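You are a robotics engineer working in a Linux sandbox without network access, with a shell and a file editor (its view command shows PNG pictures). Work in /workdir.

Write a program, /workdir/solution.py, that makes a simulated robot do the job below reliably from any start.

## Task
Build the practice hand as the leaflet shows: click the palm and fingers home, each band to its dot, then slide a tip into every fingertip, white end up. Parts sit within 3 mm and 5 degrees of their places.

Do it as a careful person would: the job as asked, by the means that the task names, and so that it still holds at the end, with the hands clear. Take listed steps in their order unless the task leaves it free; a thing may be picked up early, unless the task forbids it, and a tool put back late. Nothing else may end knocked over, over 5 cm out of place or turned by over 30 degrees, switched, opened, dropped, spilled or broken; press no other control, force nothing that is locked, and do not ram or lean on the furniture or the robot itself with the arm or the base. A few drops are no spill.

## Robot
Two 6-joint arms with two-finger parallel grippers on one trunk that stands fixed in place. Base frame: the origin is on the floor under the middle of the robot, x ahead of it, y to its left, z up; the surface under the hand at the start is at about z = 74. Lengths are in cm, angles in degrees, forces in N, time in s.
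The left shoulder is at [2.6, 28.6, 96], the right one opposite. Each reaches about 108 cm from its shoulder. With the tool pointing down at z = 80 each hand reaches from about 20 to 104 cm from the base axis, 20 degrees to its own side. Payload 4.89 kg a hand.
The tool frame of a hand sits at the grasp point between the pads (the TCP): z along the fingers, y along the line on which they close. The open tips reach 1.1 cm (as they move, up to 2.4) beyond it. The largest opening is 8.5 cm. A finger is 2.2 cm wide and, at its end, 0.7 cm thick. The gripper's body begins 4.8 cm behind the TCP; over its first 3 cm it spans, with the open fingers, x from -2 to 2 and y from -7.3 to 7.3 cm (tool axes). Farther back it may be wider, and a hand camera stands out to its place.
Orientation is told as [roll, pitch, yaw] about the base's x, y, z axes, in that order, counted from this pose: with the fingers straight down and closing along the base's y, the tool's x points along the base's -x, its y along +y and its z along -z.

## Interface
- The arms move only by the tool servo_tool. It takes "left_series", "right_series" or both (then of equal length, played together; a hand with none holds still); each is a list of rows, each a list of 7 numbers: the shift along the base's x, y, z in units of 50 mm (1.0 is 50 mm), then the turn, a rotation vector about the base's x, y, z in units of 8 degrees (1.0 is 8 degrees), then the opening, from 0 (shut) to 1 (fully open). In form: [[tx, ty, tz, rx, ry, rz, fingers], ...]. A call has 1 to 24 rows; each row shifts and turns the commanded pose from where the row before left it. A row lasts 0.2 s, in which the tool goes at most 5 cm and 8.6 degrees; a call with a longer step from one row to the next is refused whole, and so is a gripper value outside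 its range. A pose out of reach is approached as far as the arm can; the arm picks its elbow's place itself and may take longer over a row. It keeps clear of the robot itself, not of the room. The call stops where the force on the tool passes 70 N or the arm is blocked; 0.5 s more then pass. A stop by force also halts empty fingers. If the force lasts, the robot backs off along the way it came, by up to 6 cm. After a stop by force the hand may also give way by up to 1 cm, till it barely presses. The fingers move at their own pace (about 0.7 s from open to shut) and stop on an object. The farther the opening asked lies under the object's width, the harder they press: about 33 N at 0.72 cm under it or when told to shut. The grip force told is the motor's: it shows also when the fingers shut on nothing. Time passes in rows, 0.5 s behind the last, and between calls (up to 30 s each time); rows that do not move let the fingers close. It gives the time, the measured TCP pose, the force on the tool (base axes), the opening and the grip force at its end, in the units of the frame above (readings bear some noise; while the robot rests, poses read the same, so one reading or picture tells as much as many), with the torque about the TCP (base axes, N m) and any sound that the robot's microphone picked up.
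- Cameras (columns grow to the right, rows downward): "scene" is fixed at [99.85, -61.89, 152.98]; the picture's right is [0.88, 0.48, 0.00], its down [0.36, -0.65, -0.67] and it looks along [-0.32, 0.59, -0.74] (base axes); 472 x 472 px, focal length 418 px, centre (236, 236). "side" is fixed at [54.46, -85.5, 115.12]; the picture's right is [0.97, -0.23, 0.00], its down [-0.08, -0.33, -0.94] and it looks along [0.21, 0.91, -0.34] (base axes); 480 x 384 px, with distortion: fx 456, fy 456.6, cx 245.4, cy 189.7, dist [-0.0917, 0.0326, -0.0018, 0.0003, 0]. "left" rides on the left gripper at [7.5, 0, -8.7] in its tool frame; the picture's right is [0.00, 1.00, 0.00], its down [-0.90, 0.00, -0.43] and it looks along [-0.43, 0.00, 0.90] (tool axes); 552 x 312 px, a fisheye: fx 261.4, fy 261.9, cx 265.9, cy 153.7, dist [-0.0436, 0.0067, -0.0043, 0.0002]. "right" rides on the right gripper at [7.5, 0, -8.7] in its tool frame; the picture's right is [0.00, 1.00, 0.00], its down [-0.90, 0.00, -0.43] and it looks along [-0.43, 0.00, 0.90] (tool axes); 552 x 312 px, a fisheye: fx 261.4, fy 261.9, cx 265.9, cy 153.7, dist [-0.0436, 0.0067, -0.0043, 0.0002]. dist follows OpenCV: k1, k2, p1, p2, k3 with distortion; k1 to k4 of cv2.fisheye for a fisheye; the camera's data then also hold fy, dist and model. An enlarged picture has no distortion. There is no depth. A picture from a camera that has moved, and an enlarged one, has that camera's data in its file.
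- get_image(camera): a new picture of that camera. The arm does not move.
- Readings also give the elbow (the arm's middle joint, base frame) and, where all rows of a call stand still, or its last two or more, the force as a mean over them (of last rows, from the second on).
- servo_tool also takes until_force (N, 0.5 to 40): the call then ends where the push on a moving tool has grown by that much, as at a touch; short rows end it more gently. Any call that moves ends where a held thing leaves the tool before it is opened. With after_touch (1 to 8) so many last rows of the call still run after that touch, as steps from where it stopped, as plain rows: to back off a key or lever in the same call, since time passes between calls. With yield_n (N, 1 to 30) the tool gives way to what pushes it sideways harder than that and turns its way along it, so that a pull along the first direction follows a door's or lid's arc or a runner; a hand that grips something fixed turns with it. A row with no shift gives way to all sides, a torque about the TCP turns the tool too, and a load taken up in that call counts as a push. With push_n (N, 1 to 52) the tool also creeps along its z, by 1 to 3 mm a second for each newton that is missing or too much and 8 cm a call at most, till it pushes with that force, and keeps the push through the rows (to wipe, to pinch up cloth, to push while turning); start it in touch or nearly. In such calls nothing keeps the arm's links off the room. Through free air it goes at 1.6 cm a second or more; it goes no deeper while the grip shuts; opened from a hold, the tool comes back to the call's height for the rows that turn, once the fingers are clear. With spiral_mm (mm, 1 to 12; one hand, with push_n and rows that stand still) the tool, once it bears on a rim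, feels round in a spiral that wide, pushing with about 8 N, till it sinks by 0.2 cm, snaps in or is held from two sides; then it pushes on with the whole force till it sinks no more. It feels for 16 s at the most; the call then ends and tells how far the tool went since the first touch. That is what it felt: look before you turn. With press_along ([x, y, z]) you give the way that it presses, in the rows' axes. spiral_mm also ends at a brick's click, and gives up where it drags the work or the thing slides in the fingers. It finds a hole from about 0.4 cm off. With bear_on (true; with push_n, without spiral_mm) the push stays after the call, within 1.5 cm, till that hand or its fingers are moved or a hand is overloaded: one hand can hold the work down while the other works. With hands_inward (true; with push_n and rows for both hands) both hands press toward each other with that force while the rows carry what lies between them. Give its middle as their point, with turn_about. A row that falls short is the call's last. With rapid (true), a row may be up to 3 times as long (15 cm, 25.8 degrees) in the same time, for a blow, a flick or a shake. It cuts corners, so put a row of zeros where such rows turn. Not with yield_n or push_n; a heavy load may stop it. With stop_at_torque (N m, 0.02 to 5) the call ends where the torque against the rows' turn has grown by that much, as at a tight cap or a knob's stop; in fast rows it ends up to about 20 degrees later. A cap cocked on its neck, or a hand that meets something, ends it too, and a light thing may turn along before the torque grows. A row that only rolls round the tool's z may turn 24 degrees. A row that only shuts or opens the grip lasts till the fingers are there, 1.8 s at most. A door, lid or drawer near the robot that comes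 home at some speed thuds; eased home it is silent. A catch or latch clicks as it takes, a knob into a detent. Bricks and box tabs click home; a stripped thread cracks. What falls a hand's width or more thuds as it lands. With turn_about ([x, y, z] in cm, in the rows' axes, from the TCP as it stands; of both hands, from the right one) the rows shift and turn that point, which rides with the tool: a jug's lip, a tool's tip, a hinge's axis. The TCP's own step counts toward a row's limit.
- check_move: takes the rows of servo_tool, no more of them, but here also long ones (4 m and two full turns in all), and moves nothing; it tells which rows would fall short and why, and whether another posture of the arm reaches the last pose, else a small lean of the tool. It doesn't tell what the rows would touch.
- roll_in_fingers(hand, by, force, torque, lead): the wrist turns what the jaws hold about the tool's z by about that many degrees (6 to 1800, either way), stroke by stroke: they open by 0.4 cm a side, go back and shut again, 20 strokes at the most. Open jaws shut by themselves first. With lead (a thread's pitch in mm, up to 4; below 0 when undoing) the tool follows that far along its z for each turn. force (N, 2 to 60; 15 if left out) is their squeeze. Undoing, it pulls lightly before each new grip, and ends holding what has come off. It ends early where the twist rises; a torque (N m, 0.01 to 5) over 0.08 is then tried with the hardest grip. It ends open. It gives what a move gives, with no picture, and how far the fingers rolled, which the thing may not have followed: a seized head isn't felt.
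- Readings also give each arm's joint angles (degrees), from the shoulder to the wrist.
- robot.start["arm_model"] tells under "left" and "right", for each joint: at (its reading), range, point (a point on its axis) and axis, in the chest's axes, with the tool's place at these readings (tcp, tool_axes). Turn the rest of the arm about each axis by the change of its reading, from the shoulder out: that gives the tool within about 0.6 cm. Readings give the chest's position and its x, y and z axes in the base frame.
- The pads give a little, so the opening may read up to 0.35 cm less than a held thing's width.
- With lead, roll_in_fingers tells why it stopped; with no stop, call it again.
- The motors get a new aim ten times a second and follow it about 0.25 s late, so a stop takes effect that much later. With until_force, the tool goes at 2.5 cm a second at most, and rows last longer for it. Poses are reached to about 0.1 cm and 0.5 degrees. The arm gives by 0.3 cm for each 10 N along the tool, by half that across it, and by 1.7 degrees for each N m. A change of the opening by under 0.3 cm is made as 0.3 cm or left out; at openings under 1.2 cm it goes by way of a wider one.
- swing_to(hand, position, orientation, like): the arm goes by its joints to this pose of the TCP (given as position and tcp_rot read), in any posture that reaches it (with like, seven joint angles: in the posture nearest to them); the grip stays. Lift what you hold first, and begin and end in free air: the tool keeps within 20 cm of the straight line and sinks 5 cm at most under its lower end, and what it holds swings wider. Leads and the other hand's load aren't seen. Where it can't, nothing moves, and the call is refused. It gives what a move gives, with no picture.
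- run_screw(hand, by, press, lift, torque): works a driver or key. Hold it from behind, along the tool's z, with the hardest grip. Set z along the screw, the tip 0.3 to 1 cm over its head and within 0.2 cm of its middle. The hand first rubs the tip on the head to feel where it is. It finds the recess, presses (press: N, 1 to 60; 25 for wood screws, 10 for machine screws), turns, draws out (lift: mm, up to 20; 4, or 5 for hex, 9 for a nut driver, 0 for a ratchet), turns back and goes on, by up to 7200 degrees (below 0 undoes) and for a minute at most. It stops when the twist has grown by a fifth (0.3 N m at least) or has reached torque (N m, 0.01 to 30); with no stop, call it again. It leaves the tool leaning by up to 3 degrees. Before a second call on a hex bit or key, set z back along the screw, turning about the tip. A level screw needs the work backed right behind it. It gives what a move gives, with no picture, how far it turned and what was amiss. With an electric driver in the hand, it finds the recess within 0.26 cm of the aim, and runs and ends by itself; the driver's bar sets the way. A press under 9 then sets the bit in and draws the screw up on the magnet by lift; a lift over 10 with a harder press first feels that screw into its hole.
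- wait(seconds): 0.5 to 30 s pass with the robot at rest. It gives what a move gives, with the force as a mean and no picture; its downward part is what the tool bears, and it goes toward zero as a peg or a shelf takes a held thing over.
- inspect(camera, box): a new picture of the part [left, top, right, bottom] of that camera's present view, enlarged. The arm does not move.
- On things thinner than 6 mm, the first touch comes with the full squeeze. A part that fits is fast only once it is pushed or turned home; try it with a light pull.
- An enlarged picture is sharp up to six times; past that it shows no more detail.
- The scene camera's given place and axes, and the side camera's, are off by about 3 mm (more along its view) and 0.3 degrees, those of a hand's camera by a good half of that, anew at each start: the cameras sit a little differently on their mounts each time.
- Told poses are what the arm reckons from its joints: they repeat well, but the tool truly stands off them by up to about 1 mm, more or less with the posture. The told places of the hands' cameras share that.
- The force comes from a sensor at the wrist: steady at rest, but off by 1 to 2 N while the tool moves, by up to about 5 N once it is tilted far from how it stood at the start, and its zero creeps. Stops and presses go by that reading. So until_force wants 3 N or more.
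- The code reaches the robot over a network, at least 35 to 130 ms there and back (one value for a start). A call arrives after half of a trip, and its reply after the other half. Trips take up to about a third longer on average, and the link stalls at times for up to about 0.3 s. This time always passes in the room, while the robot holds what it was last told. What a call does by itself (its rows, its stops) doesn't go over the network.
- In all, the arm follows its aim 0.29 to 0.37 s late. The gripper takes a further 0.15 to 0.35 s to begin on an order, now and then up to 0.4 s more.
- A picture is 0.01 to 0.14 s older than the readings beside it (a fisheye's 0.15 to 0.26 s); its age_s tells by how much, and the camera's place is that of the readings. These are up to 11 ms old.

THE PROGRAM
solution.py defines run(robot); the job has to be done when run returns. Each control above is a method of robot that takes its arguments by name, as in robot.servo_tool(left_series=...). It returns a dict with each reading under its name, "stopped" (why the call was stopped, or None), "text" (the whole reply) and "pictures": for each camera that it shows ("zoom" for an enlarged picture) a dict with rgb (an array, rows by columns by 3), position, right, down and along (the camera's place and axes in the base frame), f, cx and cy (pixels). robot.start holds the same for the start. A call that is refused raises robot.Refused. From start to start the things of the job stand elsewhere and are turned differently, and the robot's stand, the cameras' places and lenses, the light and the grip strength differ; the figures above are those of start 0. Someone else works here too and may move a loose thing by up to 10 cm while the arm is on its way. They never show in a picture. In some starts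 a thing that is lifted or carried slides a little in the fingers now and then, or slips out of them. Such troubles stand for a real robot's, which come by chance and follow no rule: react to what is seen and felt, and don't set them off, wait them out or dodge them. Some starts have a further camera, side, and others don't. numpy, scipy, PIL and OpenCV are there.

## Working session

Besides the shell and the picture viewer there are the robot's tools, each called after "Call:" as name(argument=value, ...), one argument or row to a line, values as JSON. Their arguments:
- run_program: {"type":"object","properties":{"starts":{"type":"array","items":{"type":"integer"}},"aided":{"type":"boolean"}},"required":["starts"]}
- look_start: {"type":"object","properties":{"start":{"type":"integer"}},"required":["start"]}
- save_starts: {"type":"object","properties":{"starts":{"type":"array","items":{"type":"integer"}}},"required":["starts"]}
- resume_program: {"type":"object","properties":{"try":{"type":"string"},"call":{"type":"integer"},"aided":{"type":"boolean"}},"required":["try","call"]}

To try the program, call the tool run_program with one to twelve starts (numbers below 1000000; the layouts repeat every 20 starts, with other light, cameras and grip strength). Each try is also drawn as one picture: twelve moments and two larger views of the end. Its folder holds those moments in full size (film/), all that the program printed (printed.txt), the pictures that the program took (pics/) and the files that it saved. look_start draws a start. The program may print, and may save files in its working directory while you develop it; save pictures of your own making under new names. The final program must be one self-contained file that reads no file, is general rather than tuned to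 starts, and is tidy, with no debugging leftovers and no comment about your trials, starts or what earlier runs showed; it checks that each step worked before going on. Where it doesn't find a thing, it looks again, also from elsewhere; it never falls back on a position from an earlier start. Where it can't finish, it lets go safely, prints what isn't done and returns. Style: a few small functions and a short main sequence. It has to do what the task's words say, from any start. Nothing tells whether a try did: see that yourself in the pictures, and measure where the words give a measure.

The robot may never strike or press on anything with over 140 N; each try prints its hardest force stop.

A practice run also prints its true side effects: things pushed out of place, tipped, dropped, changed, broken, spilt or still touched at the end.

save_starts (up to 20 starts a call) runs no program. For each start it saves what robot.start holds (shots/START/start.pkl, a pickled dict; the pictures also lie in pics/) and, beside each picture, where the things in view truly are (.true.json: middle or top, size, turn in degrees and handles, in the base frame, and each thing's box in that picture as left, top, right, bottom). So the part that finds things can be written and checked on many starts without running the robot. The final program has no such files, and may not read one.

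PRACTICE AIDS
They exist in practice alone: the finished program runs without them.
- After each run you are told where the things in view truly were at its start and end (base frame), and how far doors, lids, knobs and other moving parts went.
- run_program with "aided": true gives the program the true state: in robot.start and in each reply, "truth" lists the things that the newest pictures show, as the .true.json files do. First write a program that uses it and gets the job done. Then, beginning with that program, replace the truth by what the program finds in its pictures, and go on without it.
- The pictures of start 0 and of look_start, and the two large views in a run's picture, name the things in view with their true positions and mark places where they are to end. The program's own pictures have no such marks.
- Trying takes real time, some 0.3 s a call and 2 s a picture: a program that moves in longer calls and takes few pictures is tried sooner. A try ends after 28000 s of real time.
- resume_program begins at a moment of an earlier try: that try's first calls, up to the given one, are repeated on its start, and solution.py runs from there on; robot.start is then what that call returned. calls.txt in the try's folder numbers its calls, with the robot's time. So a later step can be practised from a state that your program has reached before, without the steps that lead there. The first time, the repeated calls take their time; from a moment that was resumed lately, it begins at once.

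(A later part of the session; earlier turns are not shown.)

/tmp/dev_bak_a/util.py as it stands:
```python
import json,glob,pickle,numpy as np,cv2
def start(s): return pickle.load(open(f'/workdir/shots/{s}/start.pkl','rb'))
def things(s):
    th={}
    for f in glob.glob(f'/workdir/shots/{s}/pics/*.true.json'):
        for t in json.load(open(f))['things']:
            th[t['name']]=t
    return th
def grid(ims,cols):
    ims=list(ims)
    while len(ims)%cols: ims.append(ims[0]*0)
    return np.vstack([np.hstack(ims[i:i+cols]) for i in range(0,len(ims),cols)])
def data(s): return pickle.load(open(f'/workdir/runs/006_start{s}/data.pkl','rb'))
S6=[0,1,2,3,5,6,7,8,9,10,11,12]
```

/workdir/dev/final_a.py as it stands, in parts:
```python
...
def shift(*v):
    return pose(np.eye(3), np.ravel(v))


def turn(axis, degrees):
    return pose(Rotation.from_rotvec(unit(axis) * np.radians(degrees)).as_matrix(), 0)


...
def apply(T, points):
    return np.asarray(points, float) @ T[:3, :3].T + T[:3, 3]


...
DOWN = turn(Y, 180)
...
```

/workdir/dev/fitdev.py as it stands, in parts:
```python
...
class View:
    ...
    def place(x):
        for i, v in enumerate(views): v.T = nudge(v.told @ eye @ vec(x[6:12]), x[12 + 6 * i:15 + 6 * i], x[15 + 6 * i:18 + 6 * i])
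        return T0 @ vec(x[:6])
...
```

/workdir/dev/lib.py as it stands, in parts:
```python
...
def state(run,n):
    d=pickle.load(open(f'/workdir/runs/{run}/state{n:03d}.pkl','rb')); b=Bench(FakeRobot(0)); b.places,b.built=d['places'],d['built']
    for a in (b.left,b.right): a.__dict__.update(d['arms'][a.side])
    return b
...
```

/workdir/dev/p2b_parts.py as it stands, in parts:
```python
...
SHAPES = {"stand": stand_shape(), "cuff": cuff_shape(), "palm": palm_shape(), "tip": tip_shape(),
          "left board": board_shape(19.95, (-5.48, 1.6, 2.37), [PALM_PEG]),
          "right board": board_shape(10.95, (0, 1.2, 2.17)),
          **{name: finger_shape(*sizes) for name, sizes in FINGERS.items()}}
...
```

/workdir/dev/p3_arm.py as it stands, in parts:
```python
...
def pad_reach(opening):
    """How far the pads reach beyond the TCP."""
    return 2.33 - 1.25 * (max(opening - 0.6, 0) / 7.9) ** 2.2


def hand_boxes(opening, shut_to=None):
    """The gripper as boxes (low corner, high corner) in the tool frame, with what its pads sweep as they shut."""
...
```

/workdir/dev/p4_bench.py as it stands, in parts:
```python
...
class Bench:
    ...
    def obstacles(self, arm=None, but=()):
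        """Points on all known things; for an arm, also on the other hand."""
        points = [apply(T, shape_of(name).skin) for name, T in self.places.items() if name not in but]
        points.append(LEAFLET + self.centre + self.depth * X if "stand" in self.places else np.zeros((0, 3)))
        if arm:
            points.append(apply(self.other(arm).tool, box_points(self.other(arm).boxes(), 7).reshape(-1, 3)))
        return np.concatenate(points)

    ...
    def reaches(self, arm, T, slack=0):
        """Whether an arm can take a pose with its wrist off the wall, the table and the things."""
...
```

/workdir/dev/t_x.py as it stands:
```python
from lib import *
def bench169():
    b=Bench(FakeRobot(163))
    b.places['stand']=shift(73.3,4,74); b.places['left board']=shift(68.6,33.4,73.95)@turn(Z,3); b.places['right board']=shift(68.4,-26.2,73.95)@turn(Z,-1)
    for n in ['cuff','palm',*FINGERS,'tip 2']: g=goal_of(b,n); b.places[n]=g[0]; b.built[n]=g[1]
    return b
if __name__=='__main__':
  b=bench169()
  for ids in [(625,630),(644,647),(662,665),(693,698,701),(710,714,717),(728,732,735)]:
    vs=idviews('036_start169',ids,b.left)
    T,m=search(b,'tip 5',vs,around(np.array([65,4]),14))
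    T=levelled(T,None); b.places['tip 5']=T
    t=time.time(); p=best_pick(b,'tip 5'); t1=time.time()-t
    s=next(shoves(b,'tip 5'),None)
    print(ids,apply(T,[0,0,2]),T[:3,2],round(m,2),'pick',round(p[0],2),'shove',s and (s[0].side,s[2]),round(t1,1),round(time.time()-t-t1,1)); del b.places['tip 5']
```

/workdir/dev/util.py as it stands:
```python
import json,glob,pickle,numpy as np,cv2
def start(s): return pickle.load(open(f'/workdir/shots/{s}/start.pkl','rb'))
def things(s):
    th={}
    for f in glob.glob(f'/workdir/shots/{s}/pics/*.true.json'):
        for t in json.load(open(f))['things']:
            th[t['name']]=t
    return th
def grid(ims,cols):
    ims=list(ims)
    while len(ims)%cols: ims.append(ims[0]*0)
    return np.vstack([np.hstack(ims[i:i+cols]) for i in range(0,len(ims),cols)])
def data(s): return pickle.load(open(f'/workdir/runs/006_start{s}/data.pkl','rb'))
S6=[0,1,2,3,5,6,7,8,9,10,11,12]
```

```bash
cd /workdir; ls runs | tail -3; cat runs/057_start261/log.txt | cut -c1-230 | head -230
```

```text
055_start267
055_start269
057_start261
{'tip 1': (array([ 73.58, -25.58,  74.9 ]), 1), 'tip 2': (array([ 72.33, -10.63,  74.95]), 1), 'tip 3': (array([ 72.63, -15.62,  74.96]), 2), 'tip 4': (array([ 72.26, -20.42,  76.19]), 19), 'tip 5': (array([ 73.23, -20.52,  74.92]
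===== tip 4
[1] pick/examine merit 0.62 moved [-0.03 -0.04 -0.12] [1.22 1.02 4.01] []
[2] pick/take/sideways merit 0.59 moved [-0.18  0.18  0.17] [-0.  0. -0.] []
  t896 pick/take/creep right 12 {'until_force': 5} went [-1.22  0.01 -3.36] at [ 73.91 -20.48  81.38] F [0.6 0.1 0.7] open 1.29 0.1 
  t898 pick/take right 2 {} went [0. 0. 0.] at [ 73.91 -20.48  81.38] F [0.9 0.  0.9] open 0.19 28.7 
  t912 insert right 68 {} went [-3.4  18.28 15.05] at [ 70.5   -2.21 100.39] F [ 0.2  0.9 -0.1] open 0.0 28.1 heard: thud | stopped in row 12 (right hand): the held thing left the tool; the commanded pose is now the measured one
tip 4: the right hand did not get to its place (stopped in row 12 (right hand): the held thing left the tool; the commanded pose is now the measured one)
[3] recover/follow_stand merit 0.64 moved [ 0.07 -0.05  0.01] [ 0.    0.   -0.01] []
[4] recover/follow_stand merit 0.43 moved [-0.03  0.04  0.01] [ 0.    0.   -0.13] []
[5] pick/examine merit 0.70 moved [-0.09 -0.05 -0.03] [ 0.03  2.54 -0.87] []
[6] pick/take/sideways merit 0.47 moved [ 0.07  0.16 -0.06] [-0.  0. -0.] []
  t965 pick/take/creep right 12 {'until_force': 5} went [-0.02 -0.01 -3.56] at [ 73.16 -20.11  80.  ] F [0.3 0.  1.3] open 1.29 0.1 
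  t966 pick/take right 2 {} went [0.   0.   0.01] at [ 73.16 -20.11  80.01] F [0.3 0.  1.1] open 0.19 28.1 
[7] pick/lift merit 0.85 moved [0.17 0.01 0.11] [-0.02  0.31 -0.04] [0.19]
[8] insert/measure/sideways merit 0.20 moved [0.17 0.13 0.02] [0. 0. 0.] [0.19]
[9] insert/measure/sideways merit 0.79 moved [ 0.14 -0.07  0.02] [-0. -0.  0.] [0.19]
[10] insert/measure/settle merit 0.24 moved [-0.    0.27 -0.01] [-1.52 -0.    0.  ] [0.19]
[11] insert/measure/settle merit 0.69 moved [-0.    0.06 -0.  ] [-1.03 -0.    0.  ] [0.19]
  t991 insert/creep right 20 {'until_force': 4} went [ 5.74 -0.04 -0.38] at [72.71 15.47 93.2 ] F [0.4 0.3 0.1] open 0.19 28.8 
[12] insert/measure/sideways merit 0.83 moved [0.13 0.13 0.04] [ 0. -0.  0.] [0.19]
[13] insert/measure/sideways merit 0.78 moved [ 0.19 -0.1  -0.01] [-0. -0.  0.] [0.19]
[14] insert/measure/settle merit 0.87 moved [0.   0.09 0.11] [ 0.63 -0.    0.  ] [0.19]
[15] insert/measure/settle merit 0.87 moved [-0.   -0.02 -0.01] [ 0.63 -0.    0.  ] [0.19]
  t996 insert right 16 {'until_force': 4} went [ 0.36  0.   -1.07] at [73.06 15.48 92.12] F [ 0.4 -0.5  1.4] open 0.19 28.2 stopped in row 15 (right hand): FORCE's line, as far along as the tool got
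  t999 insert/push right 8 {'push_n': 5, 'press_along': [0, 0, -1]} went [ 0.01 -0.01 -0.48] at [73.07 15.47 91.64] F [ 0.4 -0.3  1.4] open 0.19 28.4 
[16] check_built/sideways merit 0.68 moved [0.14 0.11 0.02] [0. 0. 0.] []
[17] check_built/sideways merit 0.66 moved [0.02 0.   0.08] [-0.  0.  0.] []
[18] check_built merit 0.69 moved [ 0.    0.02 -0.02] [ 0.57  1.07 -1.84] []
===== tip 1
[19] pick/examine merit 0.66 moved [ 0.01  0.01 -0.06] [ 0.07  2.68 -0.07] []
[20] pick/take/sideways merit 0.54 moved [0.08 0.03 0.03] [ 0. -0. -0.] []
  t1034 pick/take/creep right 12 {'until_force': 5} went [ 0.08 -0.02 -3.47] at [ 73.65 -25.97  80.15] F [1.1 0.5 1. ] open 1.29 0.1 
  t1035 pick/take right 2 {} went [0.   0.01 0.  ] at [ 73.65 -25.96  80.15] F [1.1 0.2 1. ] open 0.19 28.3 
[21] pick/lift merit 0.83 moved [0.3  0.03 0.08] [-0.05  0.36  0.49] [0.19]
[22] insert/measure/sideways merit 0.47 moved [ 0.17  0.11 -0.02] [-0.  0. -0.] [0.19]
[23] insert/measure/sideways merit 0.83 moved [ 0.16 -0.17 -0.01] [-0. -0. -0.] [0.19]
[24] insert/measure/settle merit 0.77 moved [-0.   -0.13  0.07] [ 0.15 -0.   -0.  ] [0.19]
[25] insert/measure/settle merit 0.77 moved [-0.   -0.04  0.09] [ 3.17 -0.02 -0.01] [0.19]
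  t1054 insert/creep right 20 {'until_force': 4} went [ 3.39 -0.07 -0.41] at [70.49  5.4  98.07] F [0.5 0.3 0.8] open 0.0 28.8 heard: thud | stopped in row 13 (right hand): the held thing left the tool; the commanded pose is now t
tip 1: it does not go in
[26] recover/follow_stand merit 0.60 moved [ 0.07 -0.04  0.01] [ 0.    0.   -0.14] []
[27] recover/follow_stand merit 0.44 moved [-0.02  0.06  0.  ] [ 0.    0.   -0.29] []
[28] pick/examine merit 0.69 moved [-0.03 -0.04 -0.01] [ 0.23  3.32 -1.41] []
[29] pick/take/sideways merit 0.64 moved [-0.17 -0.12 -0.06] [-0.  0. -0.] []
  t1122 pick/take/creep right 12 {'until_force': 5} went [ 0.    0.13 -3.49] at [ 72.85 -16.03  80.1 ] F [0.2 0.5 1.2] open 1.29 0.0 
  t1124 pick/take right 2 {} went [0.02 0.   0.  ] at [ 72.87 -16.03  80.1 ] F [0.3 0.7 1.5] open 0.19 27.9 
[30] pick/lift merit 0.87 moved [-0.21 -0.16  0.03] [-0.01  0.24  0.3 ] [0.19]
[31] insert/measure/sideways merit 0.89 moved [-0.11  0.04  0.02] [-0. -0. -0.] [0.19]
[32] insert/measure/sideways merit 0.85 moved [ 0.17 -0.09  0.  ] [-0. -0. -0.] [0.19]
[33] insert/measure/settle merit 0.82 moved [ 0.   -0.06  0.1 ] [ 0.28  0.   -0.  ] [0.19]
[34] insert/measure/settle merit 0.82 moved [ 0.   -0.06  0.1 ] [ 0.23  0.   -0.  ] [0.19]
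  t1144 insert/creep right 20 {'until_force': 4} went [ 5.79 -0.04 -0.44] at [72.88  5.49 97.95] F [ 0.6 -0.1  0.8] open 0.19 28.4 
[35] insert/measure/sideways merit 0.84 moved [-0.12  0.04 -0.01] [-0. -0. -0.] [0.19]
[36] insert/measure/sideways merit 0.83 moved [ 0.19 -0.11 -0.01] [-0. -0. -0.] [0.19]
[37] insert/measure/settle merit 0.82 moved [-0.   -0.   -0.02] [-0.23  0.   -0.  ] [0.19]
[38] insert/measure/settle merit 0.82 moved [-0.   -0.   -0.02] [-0.23  0.   -0.  ] [0.19]
  t1150 insert right 14 {'until_force': 4} went [ 0.16 -0.01 -1.51] at [73.03  5.49 96.45] F [0.4 0.1 0.5] open 0.19 28.7 
  t1152 insert/push right 8 {'push_n': 5, 'press_along': [0, 0, -1]} went [ 0.   -0.01 -0.06] at [73.03  5.48 96.39] F [0.1 0.2 4.7] open 0.19 29.0 
[39] check_built/sideways merit 0.76 moved [-0.11  0.01  0.01] [-0. -0. -0.] []
[40] check_built/sideways merit 0.55 moved [0.01 0.   0.08] [-0.  0. -0.] []
[41] check_built merit 0.68 moved [-0.01  0.02 -0.01] [ 0.12  1.05 -0.7 ] []
===== tip 2
[42] pick/examine merit 0.67 moved [-0.11 -0.06 -0.06] [-0.44  3.27 -1.71] []
[43] pick/take/sideways merit 0.65 moved [-0.21 -0.12 -0.07] [ 0. -0. -0.] []
  t1191 pick/take/creep right 12 {'until_force': 5} went [-0.15  0.71 -3.51] at [ 72.29 -10.9   79.99] F [0.7 0.4 0.9] open 1.29 0.1 
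  t1192 pick/take right 2 {} went [-0.01  0.    0.01] at [ 72.28 -10.9   80.  ] F [0.8 0.3 1.2] open 0.19 28.3 
[44] pick/lift merit 0.85 moved [-0.32 -0.17  0.03] [-0.01  0.23  0.82] [0.19]
[45] insert/measure/sideways merit 0.83 moved [-0.03  0.11 -0.07] [0. 0. 0.] [0.19]
[46] insert/measure/sideways merit 0.86 moved [ 0.16 -0.19 -0.01] [-0. -0.  0.] [0.19]
[47] insert/measure/settle merit 0.77 moved [-0.   -0.   -0.11] [-1.08  0.    0.01] [0.19]
[48] insert/measure/settle merit 0.77 moved [-0.    0.   -0.11] [-1.34  0.01  0.01] [0.19]
  t1214 insert/creep right 20 {'until_force': 4} went [ 5.88 -0.02 -0.6 ] at [72.92 12.07 99.37] F [0.8 0.1 0.1] open 0.19 28.5 
[49] insert/measure/sideways merit 0.77 moved [-0.15  0.12 -0.07] [ 0. -0. -0.] [0.19]
[50] insert/measure/sideways merit 0.54 moved [ 0.08 -0.1   0.03] [0. 0. 0.] [0.19]
[51] insert/measure/settle merit 0.93 moved [-0.   -0.06 -0.06] [ 0.08 -0.   -0.  ] [0.19]
[52] insert/measure/settle merit 0.93 moved [-0.   -0.06 -0.06] [ 0.09  0.   -0.  ] [0.19]
  t1219 insert right 12 {'until_force': 4} went [ 0.13  0.07 -1.45] at [73.05 12.15 97.92] F [1.3 0.5 0.9] open 0.19 28.8 
  t1221 insert/push right 8 {'push_n': 5, 'press_along': [0, 0, -1]} went [ 0.    0.   -0.01] at [73.05 12.15 97.91] F [1.1 0.3 5.8] open 0.19 28.9 
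[53] check_built/sideways merit 0.80 moved [-0.1   0.07 -0.09] [-0. -0.  0.] []
[54] check_built/sideways merit 0.55 moved [ 0.06 -0.07  0.05] [ 0. -0.  0.] []
[55] check_built merit 0.58 moved [ 0.04  0.01 -0.02] [-0.68  0.07 -0.82] []
===== tip 3
[56] pick/examine merit 0.74 moved [-0.03  0.05 -0.12] [0.38 0.87 0.44] []
[57] pick/take/sideways merit 0.89 moved [-0.04  0.05  0.14] [ 0. -0.  0.] []
  t1272 pick/take/creep right 12 {'until_force': 5} went [-0.95 -0.34 -3.01] at [55.62 -4.73 76.6 ] F [0.2 0.4 1.3] open 2.2 0.0 stopped in row 12 (right hand): FORCE's line, as far along as the tool got
[58] pick/lift/check_hold/sideways merit 0.67 moved [-0.06  0.13  0.14] [ 0. -0. -0.] [1.06]
[59] hand_over/check_hold/sideways merit 0.69 moved [-0.02 -0.05  0.05] [ 0.  0. -0.] [1.06]
[60] hand_over/take/settle merit 0.73 moved [-0.01  0.04  0.03] [ 0.77 -0.19 -1.25] [1.06]
[61] hand_over/take/settle merit 0.74 moved [-0.01  0.04  0.03] [ 0.73  0.29 -0.84] [1.06]
[62] hand_over/take/sideways merit 0.78 moved [ 0.02 -0.   -0.01] [-0. -0. -0.] [1.06]
  t1304 hand_over/take/creep left 12 {'until_force': 5} went [ 0.97 -1.9  -2.8 ] at [62.13 -0.2  83.86] F [-0.3 -0.6 -0.3] open 1.37 0.0 
  t1306 hand_over/take left 2 {} went [-0.01 -0.01  0.01] at [62.12 -0.21 83.87] F [-0.5 -1.1 -0.4] open 0.19 28.5 
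  t1320 insert left 76 {} went [0.84 1.29 7.74] at [62.97  1.09 91.61] F [-0.3 -0.6 -1.1] open 0.0 28.2 heard: thud, thud | stopped in row 16 (left hand): the held thing left the tool; the commanded pose is now the measured one
tip 3: the left hand did not get to its place (stopped in row 16 (left hand): the held thing left the tool; the commanded pose is now the measured one)
[63] recover/follow_stand merit 0.61 moved [ 0.06 -0.02  0.01] [  0.     0.   -12.13] []
[64] recover/follow_stand merit 0.46 moved [-0.02  0.05  0.01] [ 0.   -0.   -0.35] []
[65] pick/examine merit 0.75 moved [ 0.01 -0.   -0.06] [ 2.83 -1.94 -0.2 ] []
[66] pick/take/sideways merit 0.89 moved [0.04 0.04 0.08] [0. 0. 0.] []
  t1387 pick/take/creep right 12 {'until_force': 5} went [-1.07  0.34 -3.03] at [ 70.19 -16.75  77.41] F [0.5 0.2 1. ] open 1.56 0.1 stopped in row 12 (right hand): FORCE's line, as far along as the tool got
[67] pick/lift/check_hold/sideways merit 0.74 moved [0.03 0.14 0.08] [0. 0. 0.] [1.06]
  t1400 hand_over right 26 {} went [-8.97  9.44  3.03] at [61.29 -7.34 84.42] F [ 2.6 -0.4 -0.8] open 0.8 0.0 stopped in row 20 (right hand): the held thing left the tool; the commanded pose is now the measured one
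tip 3: the right hand did not get to its place (stopped in row 20 (right hand): the held thing left the tool; the commanded pose is now the measured one)
[68] recover/follow_stand merit 0.61 moved [ 0.08 -0.04  0.02] [  0.     0.   -12.22] []
[69] recover/follow_stand merit 0.45 moved [-0.03  0.05  0.01] [ 0.   0.  -0.3] []
[70] pick/examine merit 0.85 moved [ 0.1  -0.19 -0.02] [-0.67 -0.95 -0.01] []
[71] pick/take/sideways merit 0.89 moved [-0.12  0.13  0.18] [ 0. -0. -0.] []
  t1473 pick/take/creep right 12 {'until_force': 5} went [-1.   -0.5  -3.06] at [57.8   0.53 76.59] F [0.7 0.2 1.1] open 2.2 0.0 stopped in row 12 (right hand): FORCE's line, as far along as the tool got
[72] pick/lift/check_hold/sideways merit 0.60 moved [-0.13  0.16  0.05] [ 0. -0. -0.] [1.06]
[73] hand_over/check_hold/sideways merit 0.60 moved [-0.17 -0.03  0.01] [ 0. -0.  0.] [1.06]
[74] hand_over/take/settle merit 0.63 moved [-0.14  0.03 -0.01] [0.37 0.42 0.27] [1.06]
[75] hand_over/take/settle merit 0.63 moved [-0.14  0.03 -0.01] [0.37 0.42 0.27] [1.06]
[76] hand_over/take/sideways merit 0.54 moved [ 0.06 -0.04 -0.02] [ 0. -0. -0.] [1.06]
  t1504 hand_over/take/creep left 12 {'until_force': 5} went [ 0.   -2.09 -2.85] at [65.54 -0.33 93.17] F [-0.7  0.   0. ] open 1.29 0.2 
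  t1505 hand_over/take left 2 {} went [0. 0. 0.] at [65.54 -0.33 93.17] F [-0.6  0.1  0.2] open 0.19 28.6 
[77] insert/measure/sideways merit 0.91 moved [-0.01  0.1  -0.11] [ 0. -0. -0.] [0.19]
[78] insert/measure/sideways merit 0.79 moved [-0.07  0.21 -0.03] [-0. -0. -0.] [0.19]
[79] insert/measure/settle merit 0.69 moved [ 0.    0.04 -0.14] [ 1.01 -0.01  0.  ] [0.19]
[80] insert/measure/settle merit 0.70 moved [ 0.    0.03 -0.16] [-0.01  0.    0.  ] [0.19]
  t1546 insert/creep left 20 {'until_force': 4} went [ 5.78  0.02 -0.65] at [72.7  7.6 99.6] F [-1.3 -0.2 -0.3] open 0.19 29.1 
[81] insert/measure/sideways merit 0.88 moved [-0.01  0.09 -0.16] [ 0. -0. -0.] [0.19]
[82] insert/measure/sideways merit 0.61 moved [-0.08  0.21 -0.03] [-0. -0. -0.] [0.19]
[83] insert/measure/settle merit 0.61 moved [ 0.   -0.12  0.05] [1.11 0.   0.01] [0.19]
[84] insert/measure/settle merit 0.60 moved [-0.   -0.    0.05] [1.1  0.   0.01] [0.19]
  t1551 insert left 14 {'until_force': 4} went [ 0.4   0.09 -1.06] at [73.09  7.69 98.56] F [-1.6 -0.2 -0.6] open 0.19 28.6 stopped in row 14 (left hand): FORCE's line, as far along as the tool got
  t1554 insert/push left 8 {'push_n': 5, 'press_along': [0, 0, -1]} went [-0.01  0.   -0.43] at [73.08  7.69 98.13] F [-2.3  0.4  6. ] open 0.19 28.6 
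[85] check_built/sideways merit 0.86 moved [-0.01  0.06 -0.18] [ 0. -0. -0.] []
[86] check_built/sideways merit 0.60 moved [-0.09  0.17 -0.02] [-0. -0. -0.] []
[87] check_built merit 0.62 moved [ 0.02 -0.03 -0.01] [ 0.27 -0.02  1.  ] []
===== tip 5
[88] pick/examine merit 0.11 moved [-0.03  0.2  -0.06] [-1.23 -1.55  4.34] []
[89] pick/examine merit 0.24 moved [ 0.46  0.52 -0.77] [-7.13  2.84 11.98] []
[90] pick/examine merit 0.81 moved [-0.12 -0.96  1.27] [ 0.95 -0.09 -6.68] []
[91] pick/examine merit 0.81 moved [ 0.  0. -0.] [-0.04  0.15 -0.01] []
  t1610 pick/shove left 2 {} went [0. 0. 0.] at [67.18  5.29 95.86] F [-0.4 -0.1 -0.5] open 0.0 28.3 
  t1625 pick/shove/creep left 23 {'until_force': 3} went [-0.01  0.02 -2.94] at [68.47  8.82 78.42] F [ 0.  -0.9 -0.1] open 0.0 25.2 stopped in row 23 (left hand): FORCE's line, as far along as the tool got
  t1630 pick/shove left 23 {'push_n': 3, 'press_along': [0, 0, -1]} went [-2.   -0.65 -0.5 ] at [66.47  8.17 77.92] F [ 0.2 -0.7 -0.9] open 0.0 28.6 
[92] pick/examine merit 0.01 moved [ 0.23  0.25 -0.07] [-7.21  3.36 14.43] []
[93] pick/examine merit 0.43 moved [ 0.28 -1.12 -1.47] [ 1.84 -2.14 -5.88] []
[94] pick/examine merit 0.84 moved [ 0.24  0.09 -0.37] [ 1.03 -0.39  6.6 ] []
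[95] pick/examine merit 0.84 moved [-0. -0.  0.] [ 0.06 -0.11  0.03] []
tip 5: no grip fits on it, and there is no room to shove it
[96] recover/follow_stand merit 0.66 moved [ 0.08 -0.07  0.01] [ 0.  0. -0.] []
[97] recover/follow_stand merit 0.45 moved [-0.01  0.05 -0.  ] [-0.    0.   -0.28] []
[98] pick/examine merit 0.83 moved [ 0.02  0.02 -0.  ] [ 0.23 -0.19  0.1 ] []
tip 5: no grip fits on it, and there is no room to shove it
[99] recover/follow_stand merit 0.65 moved [ 0.09 -0.03  0.  ] [ 0.    0.   -0.04] []
[100] recover/follow_stand merit 0.46 moved [-0.02  0.04  0.01] [ 0.    0.   -0.26] []
[101] pick/examine merit 0.83 moved [-0.02 -0.01 -0.02] [-0.76 -0.6  -0.24] []
tip 5: no grip fits on it, and there is no room to shove it
[102] recover/follow_stand merit 0.65 moved [ 0.08 -0.03  0.01] [0.   0.   0.02] []
[103] recover/follow_stand merit 0.46 moved [-0.02  0.05  0.01] [ 0.    0.   -0.22] []
[104] pick/examine merit 0.83 moved [0.02 0.01 0.  ] [0.27 0.14 0.09] []
tip 5: no grip fits on it, and there is no room to shove it
[105] recover/follow_stand merit 0.66 moved [ 0.09 -0.02  0.01] [0.   0.   0.06] []
[106] recover/follow_stand merit 0.44 moved [-0.02  0.05  0.01] [ 0.    0.   -0.26] []
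[107] pick/examine merit 0.83 moved [-0.02 -0.01  0.02] [ 0.34 -0.07  0.08] []
tip 5: no grip fits on it, and there is no room to shove it
[108] recover/follow_stand merit 0.66 moved [ 0.08 -0.04  0.  ] [ 0.    0.   -0.01] []
[109] recover/follow_stand merit 0.45 moved [-0.02  0.05  0.  ] [ 0.    0.   -0.38] []
[110] pick/examine merit 0.83 moved [ 0.01  0.01 -0.01] [ 0.13 -0.18 -0.  ] []
tip 5: no grip fits on it, and there is no room to shove it
[111] recover/follow_stand merit 0.66 moved [ 0.08 -0.04  0.01] [ 0.  0. -0.] []
[112] recover/follow_stand merit 0.45 moved [-0.03  0.04  0.01] [ 0.    0.   -0.26] []
[113] pick/examine merit 0.83 moved [-0.02 -0.   -0.02] [-0.   -0.11 -0.01] []
tip 5: no grip fits on it, and there is no room to shove it
[114] recover/follow_stand merit 0.65 moved [ 0.09 -0.02  0.01] [0.   0.   0.03] []
[115] recover/follow_stand merit 0.45 moved [-0.02  0.05  0.  ] [ 0.    0.   -0.21] []
[116] pick/examine merit 0.83 moved [0.01 0.01 0.01] [ 0.05 -0.1  -0.01] []
tip 5: no grip fits on it, and there is no room to shove it
[117] recover/follow_stand merit 0.65 moved [ 0.08 -0.04  0.01] [0.   0.   0.01] []
[118] recover/follow_stand merit 0.45 moved [-0.03  0.04  0.01] [ 0.    0.   -0.32] []
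[119] pick/examine merit 0.84 moved [-0.01 -0.02  0.03] [ 0.46 -0.29  0.08] []
tip 5: no grip fits on it, and there is no room to shove it
[120] recover/follow_stand merit 0.65 moved [ 0.1  -0.04  0.01] [0.   0.   0.09] []
[121] recover/follow_stand merit 0.45 moved [-0.02  0.04  0.01] [ 0.   -0.   -0.24] []
[122] pick/examine merit 0.82 moved [ 0.01  0.02 -0.01] [-0.18 -0.06 -0.07] []
tip 5: no grip fits on it, and there is no room to shove it
[123] recover/follow_stand merit 0.65 moved [ 0.08 -0.05  0.01] [0.   0.   0.04] []
[124] recover/follow_stand merit 0.45 moved [-0.02  0.06  0.01] [ 0.    0.   -0.34] []
[125] pick/examine merit 0.83 moved [-0.   -0.02 -0.  ] [ 0.07 -0.29  0.01] []
tip 5: no grip fits on it, and there is no room to shove it
[126] recover/follow_stand merit 0.66 moved [ 0.06 -0.02  0.01] [0.   0.   0.03] []
[127] recover/follow_stand merit 0.46 moved [-0.03  0.04  0.01] [ 0.    0.   -0.23] []
[128] pick/examine merit 0.83 moved [-0.01  0.01 -0.01] [ 0.22 -0.05  0.03] []
tip 5: no grip fits on it, and there is no room to shove it
[129] recover/follow_stand merit 0.65 moved [ 0.08 -0.03  0.01] [0.   0.   0.01] []
[130] recover/follow_stand merit 0.47 moved [-0.03  0.05  0.01] [ 0.   -0.   -0.29] []
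[131] pick/examine merit 0.84 moved [ 0.   -0.02  0.01] [ 0.22 -0.22  0.02] []
tip 5: no grip fits on it, and there is no room to shove it
[132] recover/follow_stand merit 0.65 moved [ 0.08 -0.04  0.01] [0.   0.   0.04] []
[133] recover/follow_stand merit 0.45 moved [-0.02  0.05  0.  ] [ 0.  -0.  -0.3] []
[134] pick/examine merit 0.83 moved [ 0.    0.01 -0.05] [ 0.15 -0.48 -0.05] []
tip 5: no grip fits on it, and there is no room to shove it
[135] recover/follow_stand merit 0.66 moved [ 0.08 -0.04  0.  ] [ 0.    0.   -0.02] []
[136] recover/follow_stand merit 0.46 moved [-0.02  0.07  0.  ] [ 0.   -0.   -0.32] []
[137] pick/examine merit 0.83 moved [ 0.01 -0.01  0.03] [-0.19 -0.3  -0.07] []
tip 5: no grip fits on it, and there is no room to shove it
Traceback (most recent call last):
  File "solution.py", line 1758, in run
    try: _run(robot)
         ~~~~^^^^^^^
  File "solution.py", line 1775, in _run
    for _ in range(4): install(b,next_tip(b))
                       ~~~~~~~^^^^^^^^^^^^^^^
  File "solution.py", line 1751, in install
    def install(b,n): print('=====',n); return _install(b,n)
                                               ~~~~~~~~^^^^^
  File "solution.py", line 1682, in install
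    raise Trouble(f"the {name} could not be put in")
<run_path>.Trouble: the tip 5 could not be put in
```

View /workdir/runs/057_start261/film.png

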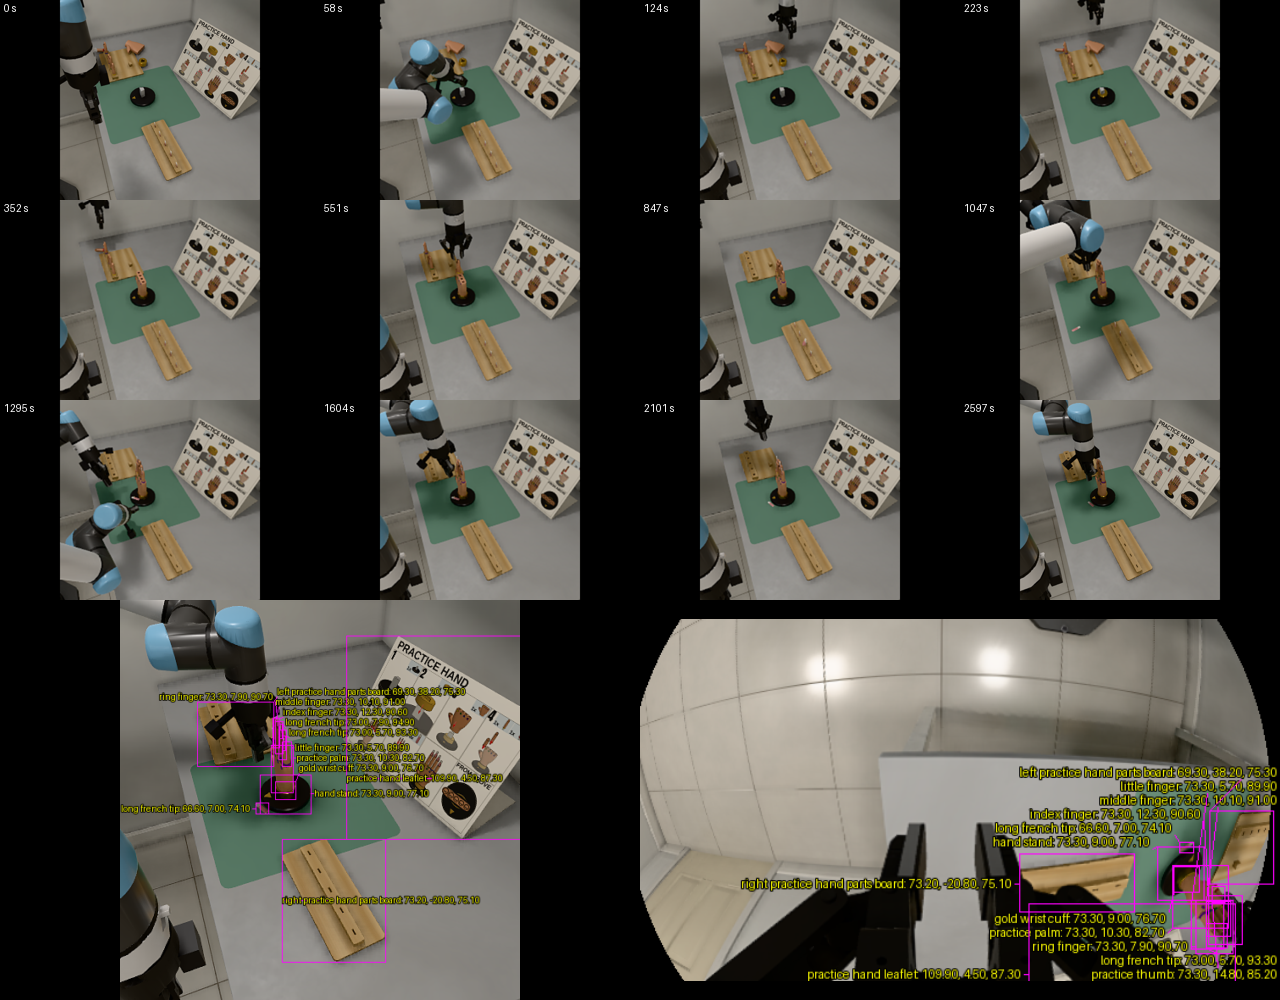

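```bash
cd /workdir/dev; ls ../runs/057_start261/state*; cat lib.py | head -60; cat t_z.py | head -60; cat ed.py; cat drop2.py
```

```text
../runs/057_start261/state002.pkl
../runs/057_start261/state025.pkl
../runs/057_start261/state062.pkl
../runs/057_start261/state067.pkl
../runs/057_start261/state095.pkl
../runs/057_start261/state098.pkl
../runs/057_start261/state101.pkl
../runs/057_start261/state104.pkl
../runs/057_start261/state107.pkl
../runs/057_start261/state110.pkl
../runs/057_start261/state113.pkl
../runs/057_start261/state116.pkl
../runs/057_start261/state119.pkl
../runs/057_start261/state122.pkl
../runs/057_start261/state125.pkl
../runs/057_start261/state128.pkl
../runs/057_start261/state131.pkl
../runs/057_start261/state134.pkl
../runs/057_start261/state137.pkl
"""everything in final form, for offline work"""
for f in ('p0_geom','p1_shape','p2_view','p2c_find','p2b_parts','p3_arm','p4_bench','p5_look','p6_grip','p7_build'): exec(open(f'/workdir/dev/{f}.py').read())
import pickle,time
from util import *
np.set_printoptions(precision=3, suppress=True, linewidth=160)
def draw(items, v, scale=1.0, label=''):
    im = cv2.resize(v.image[..., ::-1].clip(0,255).astype(np.uint8),None,fx=scale,fy=scale,interpolation=cv2.INTER_CUBIC if scale>1 else cv2.INTER_AREA)
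    for shape,T in items:
        for p in v.project(outline(shape, T, v, (), False)[0]): cv2.circle(im, tuple(np.round(((p+.5)*scale-.5) * 16).astype(int)), 9, (255, 255, 0), -1, cv2.LINE_AA, 4)
    cv2.putText(im,label,(3,14),0,0.5,(0,255,255),1)
    return im
def rpy(T): return Rotation.from_matrix(T[:3,:3]).as_euler('xyz',degrees=True)
def views6(s,names,side='L'):
    e,cast,_=pickle.load(open('/workdir/dev/cal6.pkl','rb'))[s][side]; d=data(s)[0]
    return [View(d[n],camera_pose(d[n])@e,cast) for n in names if n in d]
S9=[4,13,14,15,16,17,18,19]
def toview(d):
    v=View.__new__(View); v.__dict__.update(d); v.image=v.image.astype(np.float32); v.masks={}; return v
def load9(s):
    L,P=pickle.load(open(f'/workdir/runs/009_start{s}/views.pkl','rb')); return [[toview(d) for d in vs] for vs in L],P
class FakeRobot:
    def __init__(s,n): s.start=start(n)
def rec(run,n):
    d=pickle.load(open(f'/workdir/runs/{run}/v{n:03d}.pkl','rb')); d['views']=[toview(v) for v in d['views']]; d['others']=[(SHAPES[a],b) for a,b in d['others']]; return d
def state(run,n):
    d=pickle.load(open(f'/workdir/runs/{run}/state{n:03d}.pkl','rb')); b=Bench(FakeRobot(0)); b.places,b.built=d['places'],d['built']
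    for a in (b.left,b.right): a.__dict__.update(d['arms'][a.side])
    return b
def topview(b,name,extra=(),span=14,px=500):
    """top view round a part: obstacles coloured by height"""
    c=apply(b.places[name],shape_of(name).middle); im=np.full((px,px,3),255,np.uint8); k=px/2/span
    def uv(p): return np.c_[px/2-(p[:,1]-c[1])*k,px/2-(p[:,0]-c[0])*k].round().astype(int)
    P=b.obstacles(but=[name]); P=P[np.argsort(P[:,2])]
    for p,z in zip(uv(P),P[:,2]): g=int(max(0,225-(z-74)*35)); cv2.circle(im,tuple(p),2,(g,g,g),-1)
    for p in uv(apply(b.places[name],shape_of(name).skin)): cv2.circle(im,tuple(p),1,(0,0,255),-1)
    for pts,col in extra:
        for p in uv(pts): cv2.circle(im,tuple(p),1,col,-1)
    return im
def picviews(run,idx,arm):
    import glob,json
    fs=sorted(glob.glob(f'/workdir/runs/{run}/pics/*_zoom.png'),key=lambda f:int(f.split('/')[-1].split('_')[0])); out=[]
    for i in idx:
        p=json.load(open(fs[i][:-3]+'json')); p['rgb']=cv2.imread(fs[i])[...,::-1]; out.append(View(p,shift(arm.bias)@camera_pose(p)@arm.lens_error,arm.cast))
    return out
def idviews(run,ids,arm):
    import json
    out=[]
    for i in ids:
        f=f'/workdir/runs/{run}/pics/{i:03d}_zoom.'; p=json.load(open(f+'json')); p['rgb']=cv2.imread(f+'png')[...,::-1]; out.append(View(p,shift(arm.bias)@camera_pose(p)@arm.lens_error,arm.cast))
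    return out
from t_x import *
for r,bear,yaw in [(4.5,-35,60),(4.5,35,120),(7.5,-35,60),(7.5,-70,0),(4.5,70,180)]:
    b=bench169()
    for n in ['tip 1','tip 3','tip 4']: g=goal_of(b,n); b.places[n]=g[0]; b.built[n]=g[1]
    c=b.centre+turn(Z,180+bear)[:3,0]*r; c[2]=75.68 if r<6 else 74.015
    place=shift(c)@turn(Z,yaw)@turn(Y,90)@shift(0,0,-2); points=b.obstacles(); boxes=hand_boxes(0)
    out={}
    for lean in (0,15,30,45,60):
        n=m=0; best=-9
        for at in (0.4,1,2,3,3.6):
          for y in range(0,360,15):
            T=shift(apply(place,[0,0,at])+0.1*Z)@turn(Z,y)@turn(Y,lean)@DOWN@shift(1.1*(lean>0),0,-pad_reach(0))
            room=b.room(boxes,T,points); best=max(best,room)
            if room>0.05: n+=1; m+=any(b.reaches(a,T) for a in (b.left,b.right))
        out[lean]=(n,m,round(best,2))
    print(r,bear,yaw,out)
def sub(f,a,b):
    s=open(f).read(); assert s.count(a)==1,(f,a,s.count(a)); open(f,'w').write(s.replace(a,b))
def between(f,a,b,new):
    s=open(f).read(); i=s.index(a); j=s.index(b,i+1) if b else len(s); open(f,'w').write(s[:i]+new+s[j:])

_measure=measure; DR=set()
def measure(bench, arm, point, width):
    n=len(DR)
    if arm.holds in TIPS and len(bench.built) not in DR and width>8 and len(bench.built) in (7,9,11):
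        DR.add(len(bench.built)); arm.move(shift(1.6,0,0)@arm.tool,0.5); g=arm.grip; arm.set_grip(1.5); arm.set_grip(0); print('DROP',arm.holds)
    return _measure(bench,arm,point,width)
_shove=shove
def shove(bench,name):
    print('shove',(apply(bench.places[name],shape_of(name).middle)-bench.centre).round(1)); return _shove(bench,name)
```

```bash
cd /workdir/dev; grep -l "shoves" t_*.py
```

```text
t_x.py
t_y.py
```

```bash
cd /workdir/dev; cat t_x.py; echo -----; cat t_y.py; nproc
```

```text
from lib import *
def bench169():
    b=Bench(FakeRobot(163))
    b.places['stand']=shift(73.3,4,74); b.places['left board']=shift(68.6,33.4,73.95)@turn(Z,3); b.places['right board']=shift(68.4,-26.2,73.95)@turn(Z,-1)
    for n in ['cuff','palm',*FINGERS,'tip 2']: g=goal_of(b,n); b.places[n]=g[0]; b.built[n]=g[1]
    return b
if __name__=='__main__':
  b=bench169()
  for ids in [(625,630),(644,647),(662,665),(693,698,701),(710,714,717),(728,732,735)]:
    vs=idviews('036_start169',ids,b.left)
    T,m=search(b,'tip 5',vs,around(np.array([65,4]),14))
    T=levelled(T,None); b.places['tip 5']=T
    t=time.time(); p=best_pick(b,'tip 5'); t1=time.time()-t
    s=next(shoves(b,'tip 5'),None)
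    print(ids,apply(T,[0,0,2]),T[:3,2],round(m,2),'pick',round(p[0],2),'shove',s and (s[0].side,s[2]),round(t1,1),round(time.time()-t-t1,1)); del b.places['tip 5']
-----
from t_x import *
from multiprocessing import Pool
def job(a):
    r,bear,yaw=a; b=bench169()
    for n in ['tip 1','tip 3','tip 4']: g=goal_of(b,n); b.places[n]=g[0]; b.built[n]=g[1]
    c=b.centre+turn(Z,180+bear)[:3,0]*r; c[2]=75.68 if r<6 else 74.015
    T=shift(c)@turn(Z,yaw)@turn(Y,90)@shift(0,0,-2); b.places['tip 5']=T
    if r>6 and np.linalg.norm((apply(T,SHAPES['tip'].corners)-b.centre)[:,:2],axis=1).min()<6.2: return '.'
    m=best_pick(b,'tip 5')[0]
    return 'P' if m>0.2 else 'p' if m>-9 else 's' if next(shoves(b,'tip 5'),None) else 'X'
with Pool(2) as p:
  for r in (4.5,7.5,9,12):
    print(r,' '.join(''.join(p.map(job,[(r,bear,yaw) for yaw in range(0,360,60)])) for bear in (-70,-35,0,35,70)),flush=True)
2
```

```bash
cd /workdir/dev
cat > t_aa.py <<'E'
from lib import *
b=state('057_start261',95); place=b.places['tip 5']
print(apply(place,[0,0,2])-b.centre, place[:3,:3])
print(np.linalg.norm((apply(place,SHAPES['tip'].corners)-b.centre)[:,:2],axis=1).min())
points=b.obstacles(but=['tip 5']); boxes=hand_boxes(0); print(boxes)
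for lean,roll in [(0,0),(10,90),(20,90),(30,90),(15,0),(30,0),(45,0),(20,45),(30,45),(45,45)]:
  for across in (0,0.3,0.6,0.9):
    n=m=0; best=-9
    for at in (0.5,1,2,3,3.5):
     for s in (1,-1):
      for y in range(0,360,15):
        R=turn(Z,y)@turn(Y,lean)@turn(Z,roll)@DOWN
        c=np.array([[x,yy,pad_reach(0)] for x in (-1.1,1.1) for yy in (-.7,.7)]); z=apply(R,c)[:,2]; low=c[z<z.min()+1e-6].mean(0)
        T=shift(apply(place,[0,s*across,at])+0.1*Z)@R@shift(-low)
        room=b.room(boxes,T,points); best=max(best,room)
        if room>0.05: n+=1; m+=any(b.reaches(a,T) for a in (b.left,b.right))
    print(lean,roll,across,n,m,round(best,2),end=' | ')
  print()
E
time python t_aa.py
```

```text
[-6.675 -2.04   0.161] [[-0.006 -0.909 -0.416]
 [ 0.013 -0.416  0.909]
 [-1.    -0.     0.014]]
6.427856821988746
[[[ -1.1    0.    -1.42]
  [  1.1    0.7    2.33]]

 [[ -0.75   0.7   -1.42]
  [  0.75   1.35   1.73]]

 [[ -1.4    0.1   -2.97]
  [  1.4    3.1   -1.42]]

 [[ -1.85   0.    -4.67]
  [  1.85   4.3   -2.97]]

 [[ -1.1   -0.7   -1.42]
  [  1.1   -0.     2.33]]

 [[ -0.75  -1.35  -1.42]
  [  0.75  -0.7    1.73]]

 [[ -1.4   -3.1   -2.97]
  [  1.4   -0.1   -1.42]]

 [[ -1.85  -4.3   -4.67]
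  [  1.85  -0.    -2.97]]

 [[ -2.    -4.1   -9.6 ]
  [  2.     4.1   -4.8 ]]

 [[ -1.85  -7.3   -9.6 ]
  [  1.85   7.3   -4.67]]

 [[ -3.8   -3.8  -28.  ]
  [  3.8    3.8   -9.6 ]]

 [[ -5.2   -1.6  -12.3 ]
  [  9.3    1.6   -7.9 ]]]
0 0 0 0 0 -0.0 | 0 0 0.3 6 6 0.23 | 0 0 0.6 20 20 0.23 | 0 0 0.9 34 34 0.23 | 
10 90 0 0 0 0.04 | 10 90 0.3 5 5 0.23 | 10 90 0.6 12 12 0.23 | 10 90 0.9 23 23 0.23 | 
20 90 0 0 0 -0.0 | 20 90 0.3 4 4 0.23 | 20 90 0.6 19 19 0.23 | 20 90 0.9 49 49 0.23 | 
30 90 0 0 0 -0.0 | 30 90 0.3 7 7 0.23 | 30 90 0.6 31 31 0.23 | 30 90 0.9 58 58 0.23 | 
15 0 0 0 0 -0.3 | 15 0 0.3 0 0 -0.19 | 15 0 0.6 0 0 -0.05 | 15 0 0.9 0 0 0.02 | 
30 0 0 0 0 -0.15 | 30 0 0.3 0 0 -0.0 | 30 0 0.6 6 6 0.19 | 30 0 0.9 22 22 0.23 | 
45 0 0 2 2 0.06 | 45 0 0.3 17 17 0.23 | 45 0 0.6 52 52 0.23 | 45 0 0.9 60 60 0.23 | 
20 45 0 2 2 0.18 | 20 45 0.3 2 2 0.23 | 20 45 0.6 4 4 0.23 | 20 45 0.9 11 11 0.23 | 
30 45 0 0 0 -0.03 | 30 45 0.3 2 2 0.08 | 30 45 0.6 7 7 0.23 | 30 45 0.9 20 20 0.23 | 
45 45 0 4 4 0.08 | 45 45 0.3 13 13 0.23 | 45 45 0.6 32 32 0.23 | 45 45 0.9 42 42 0.23 | 
real	1m18.204s
user	1m4.775s
sys	0m13.304s
```

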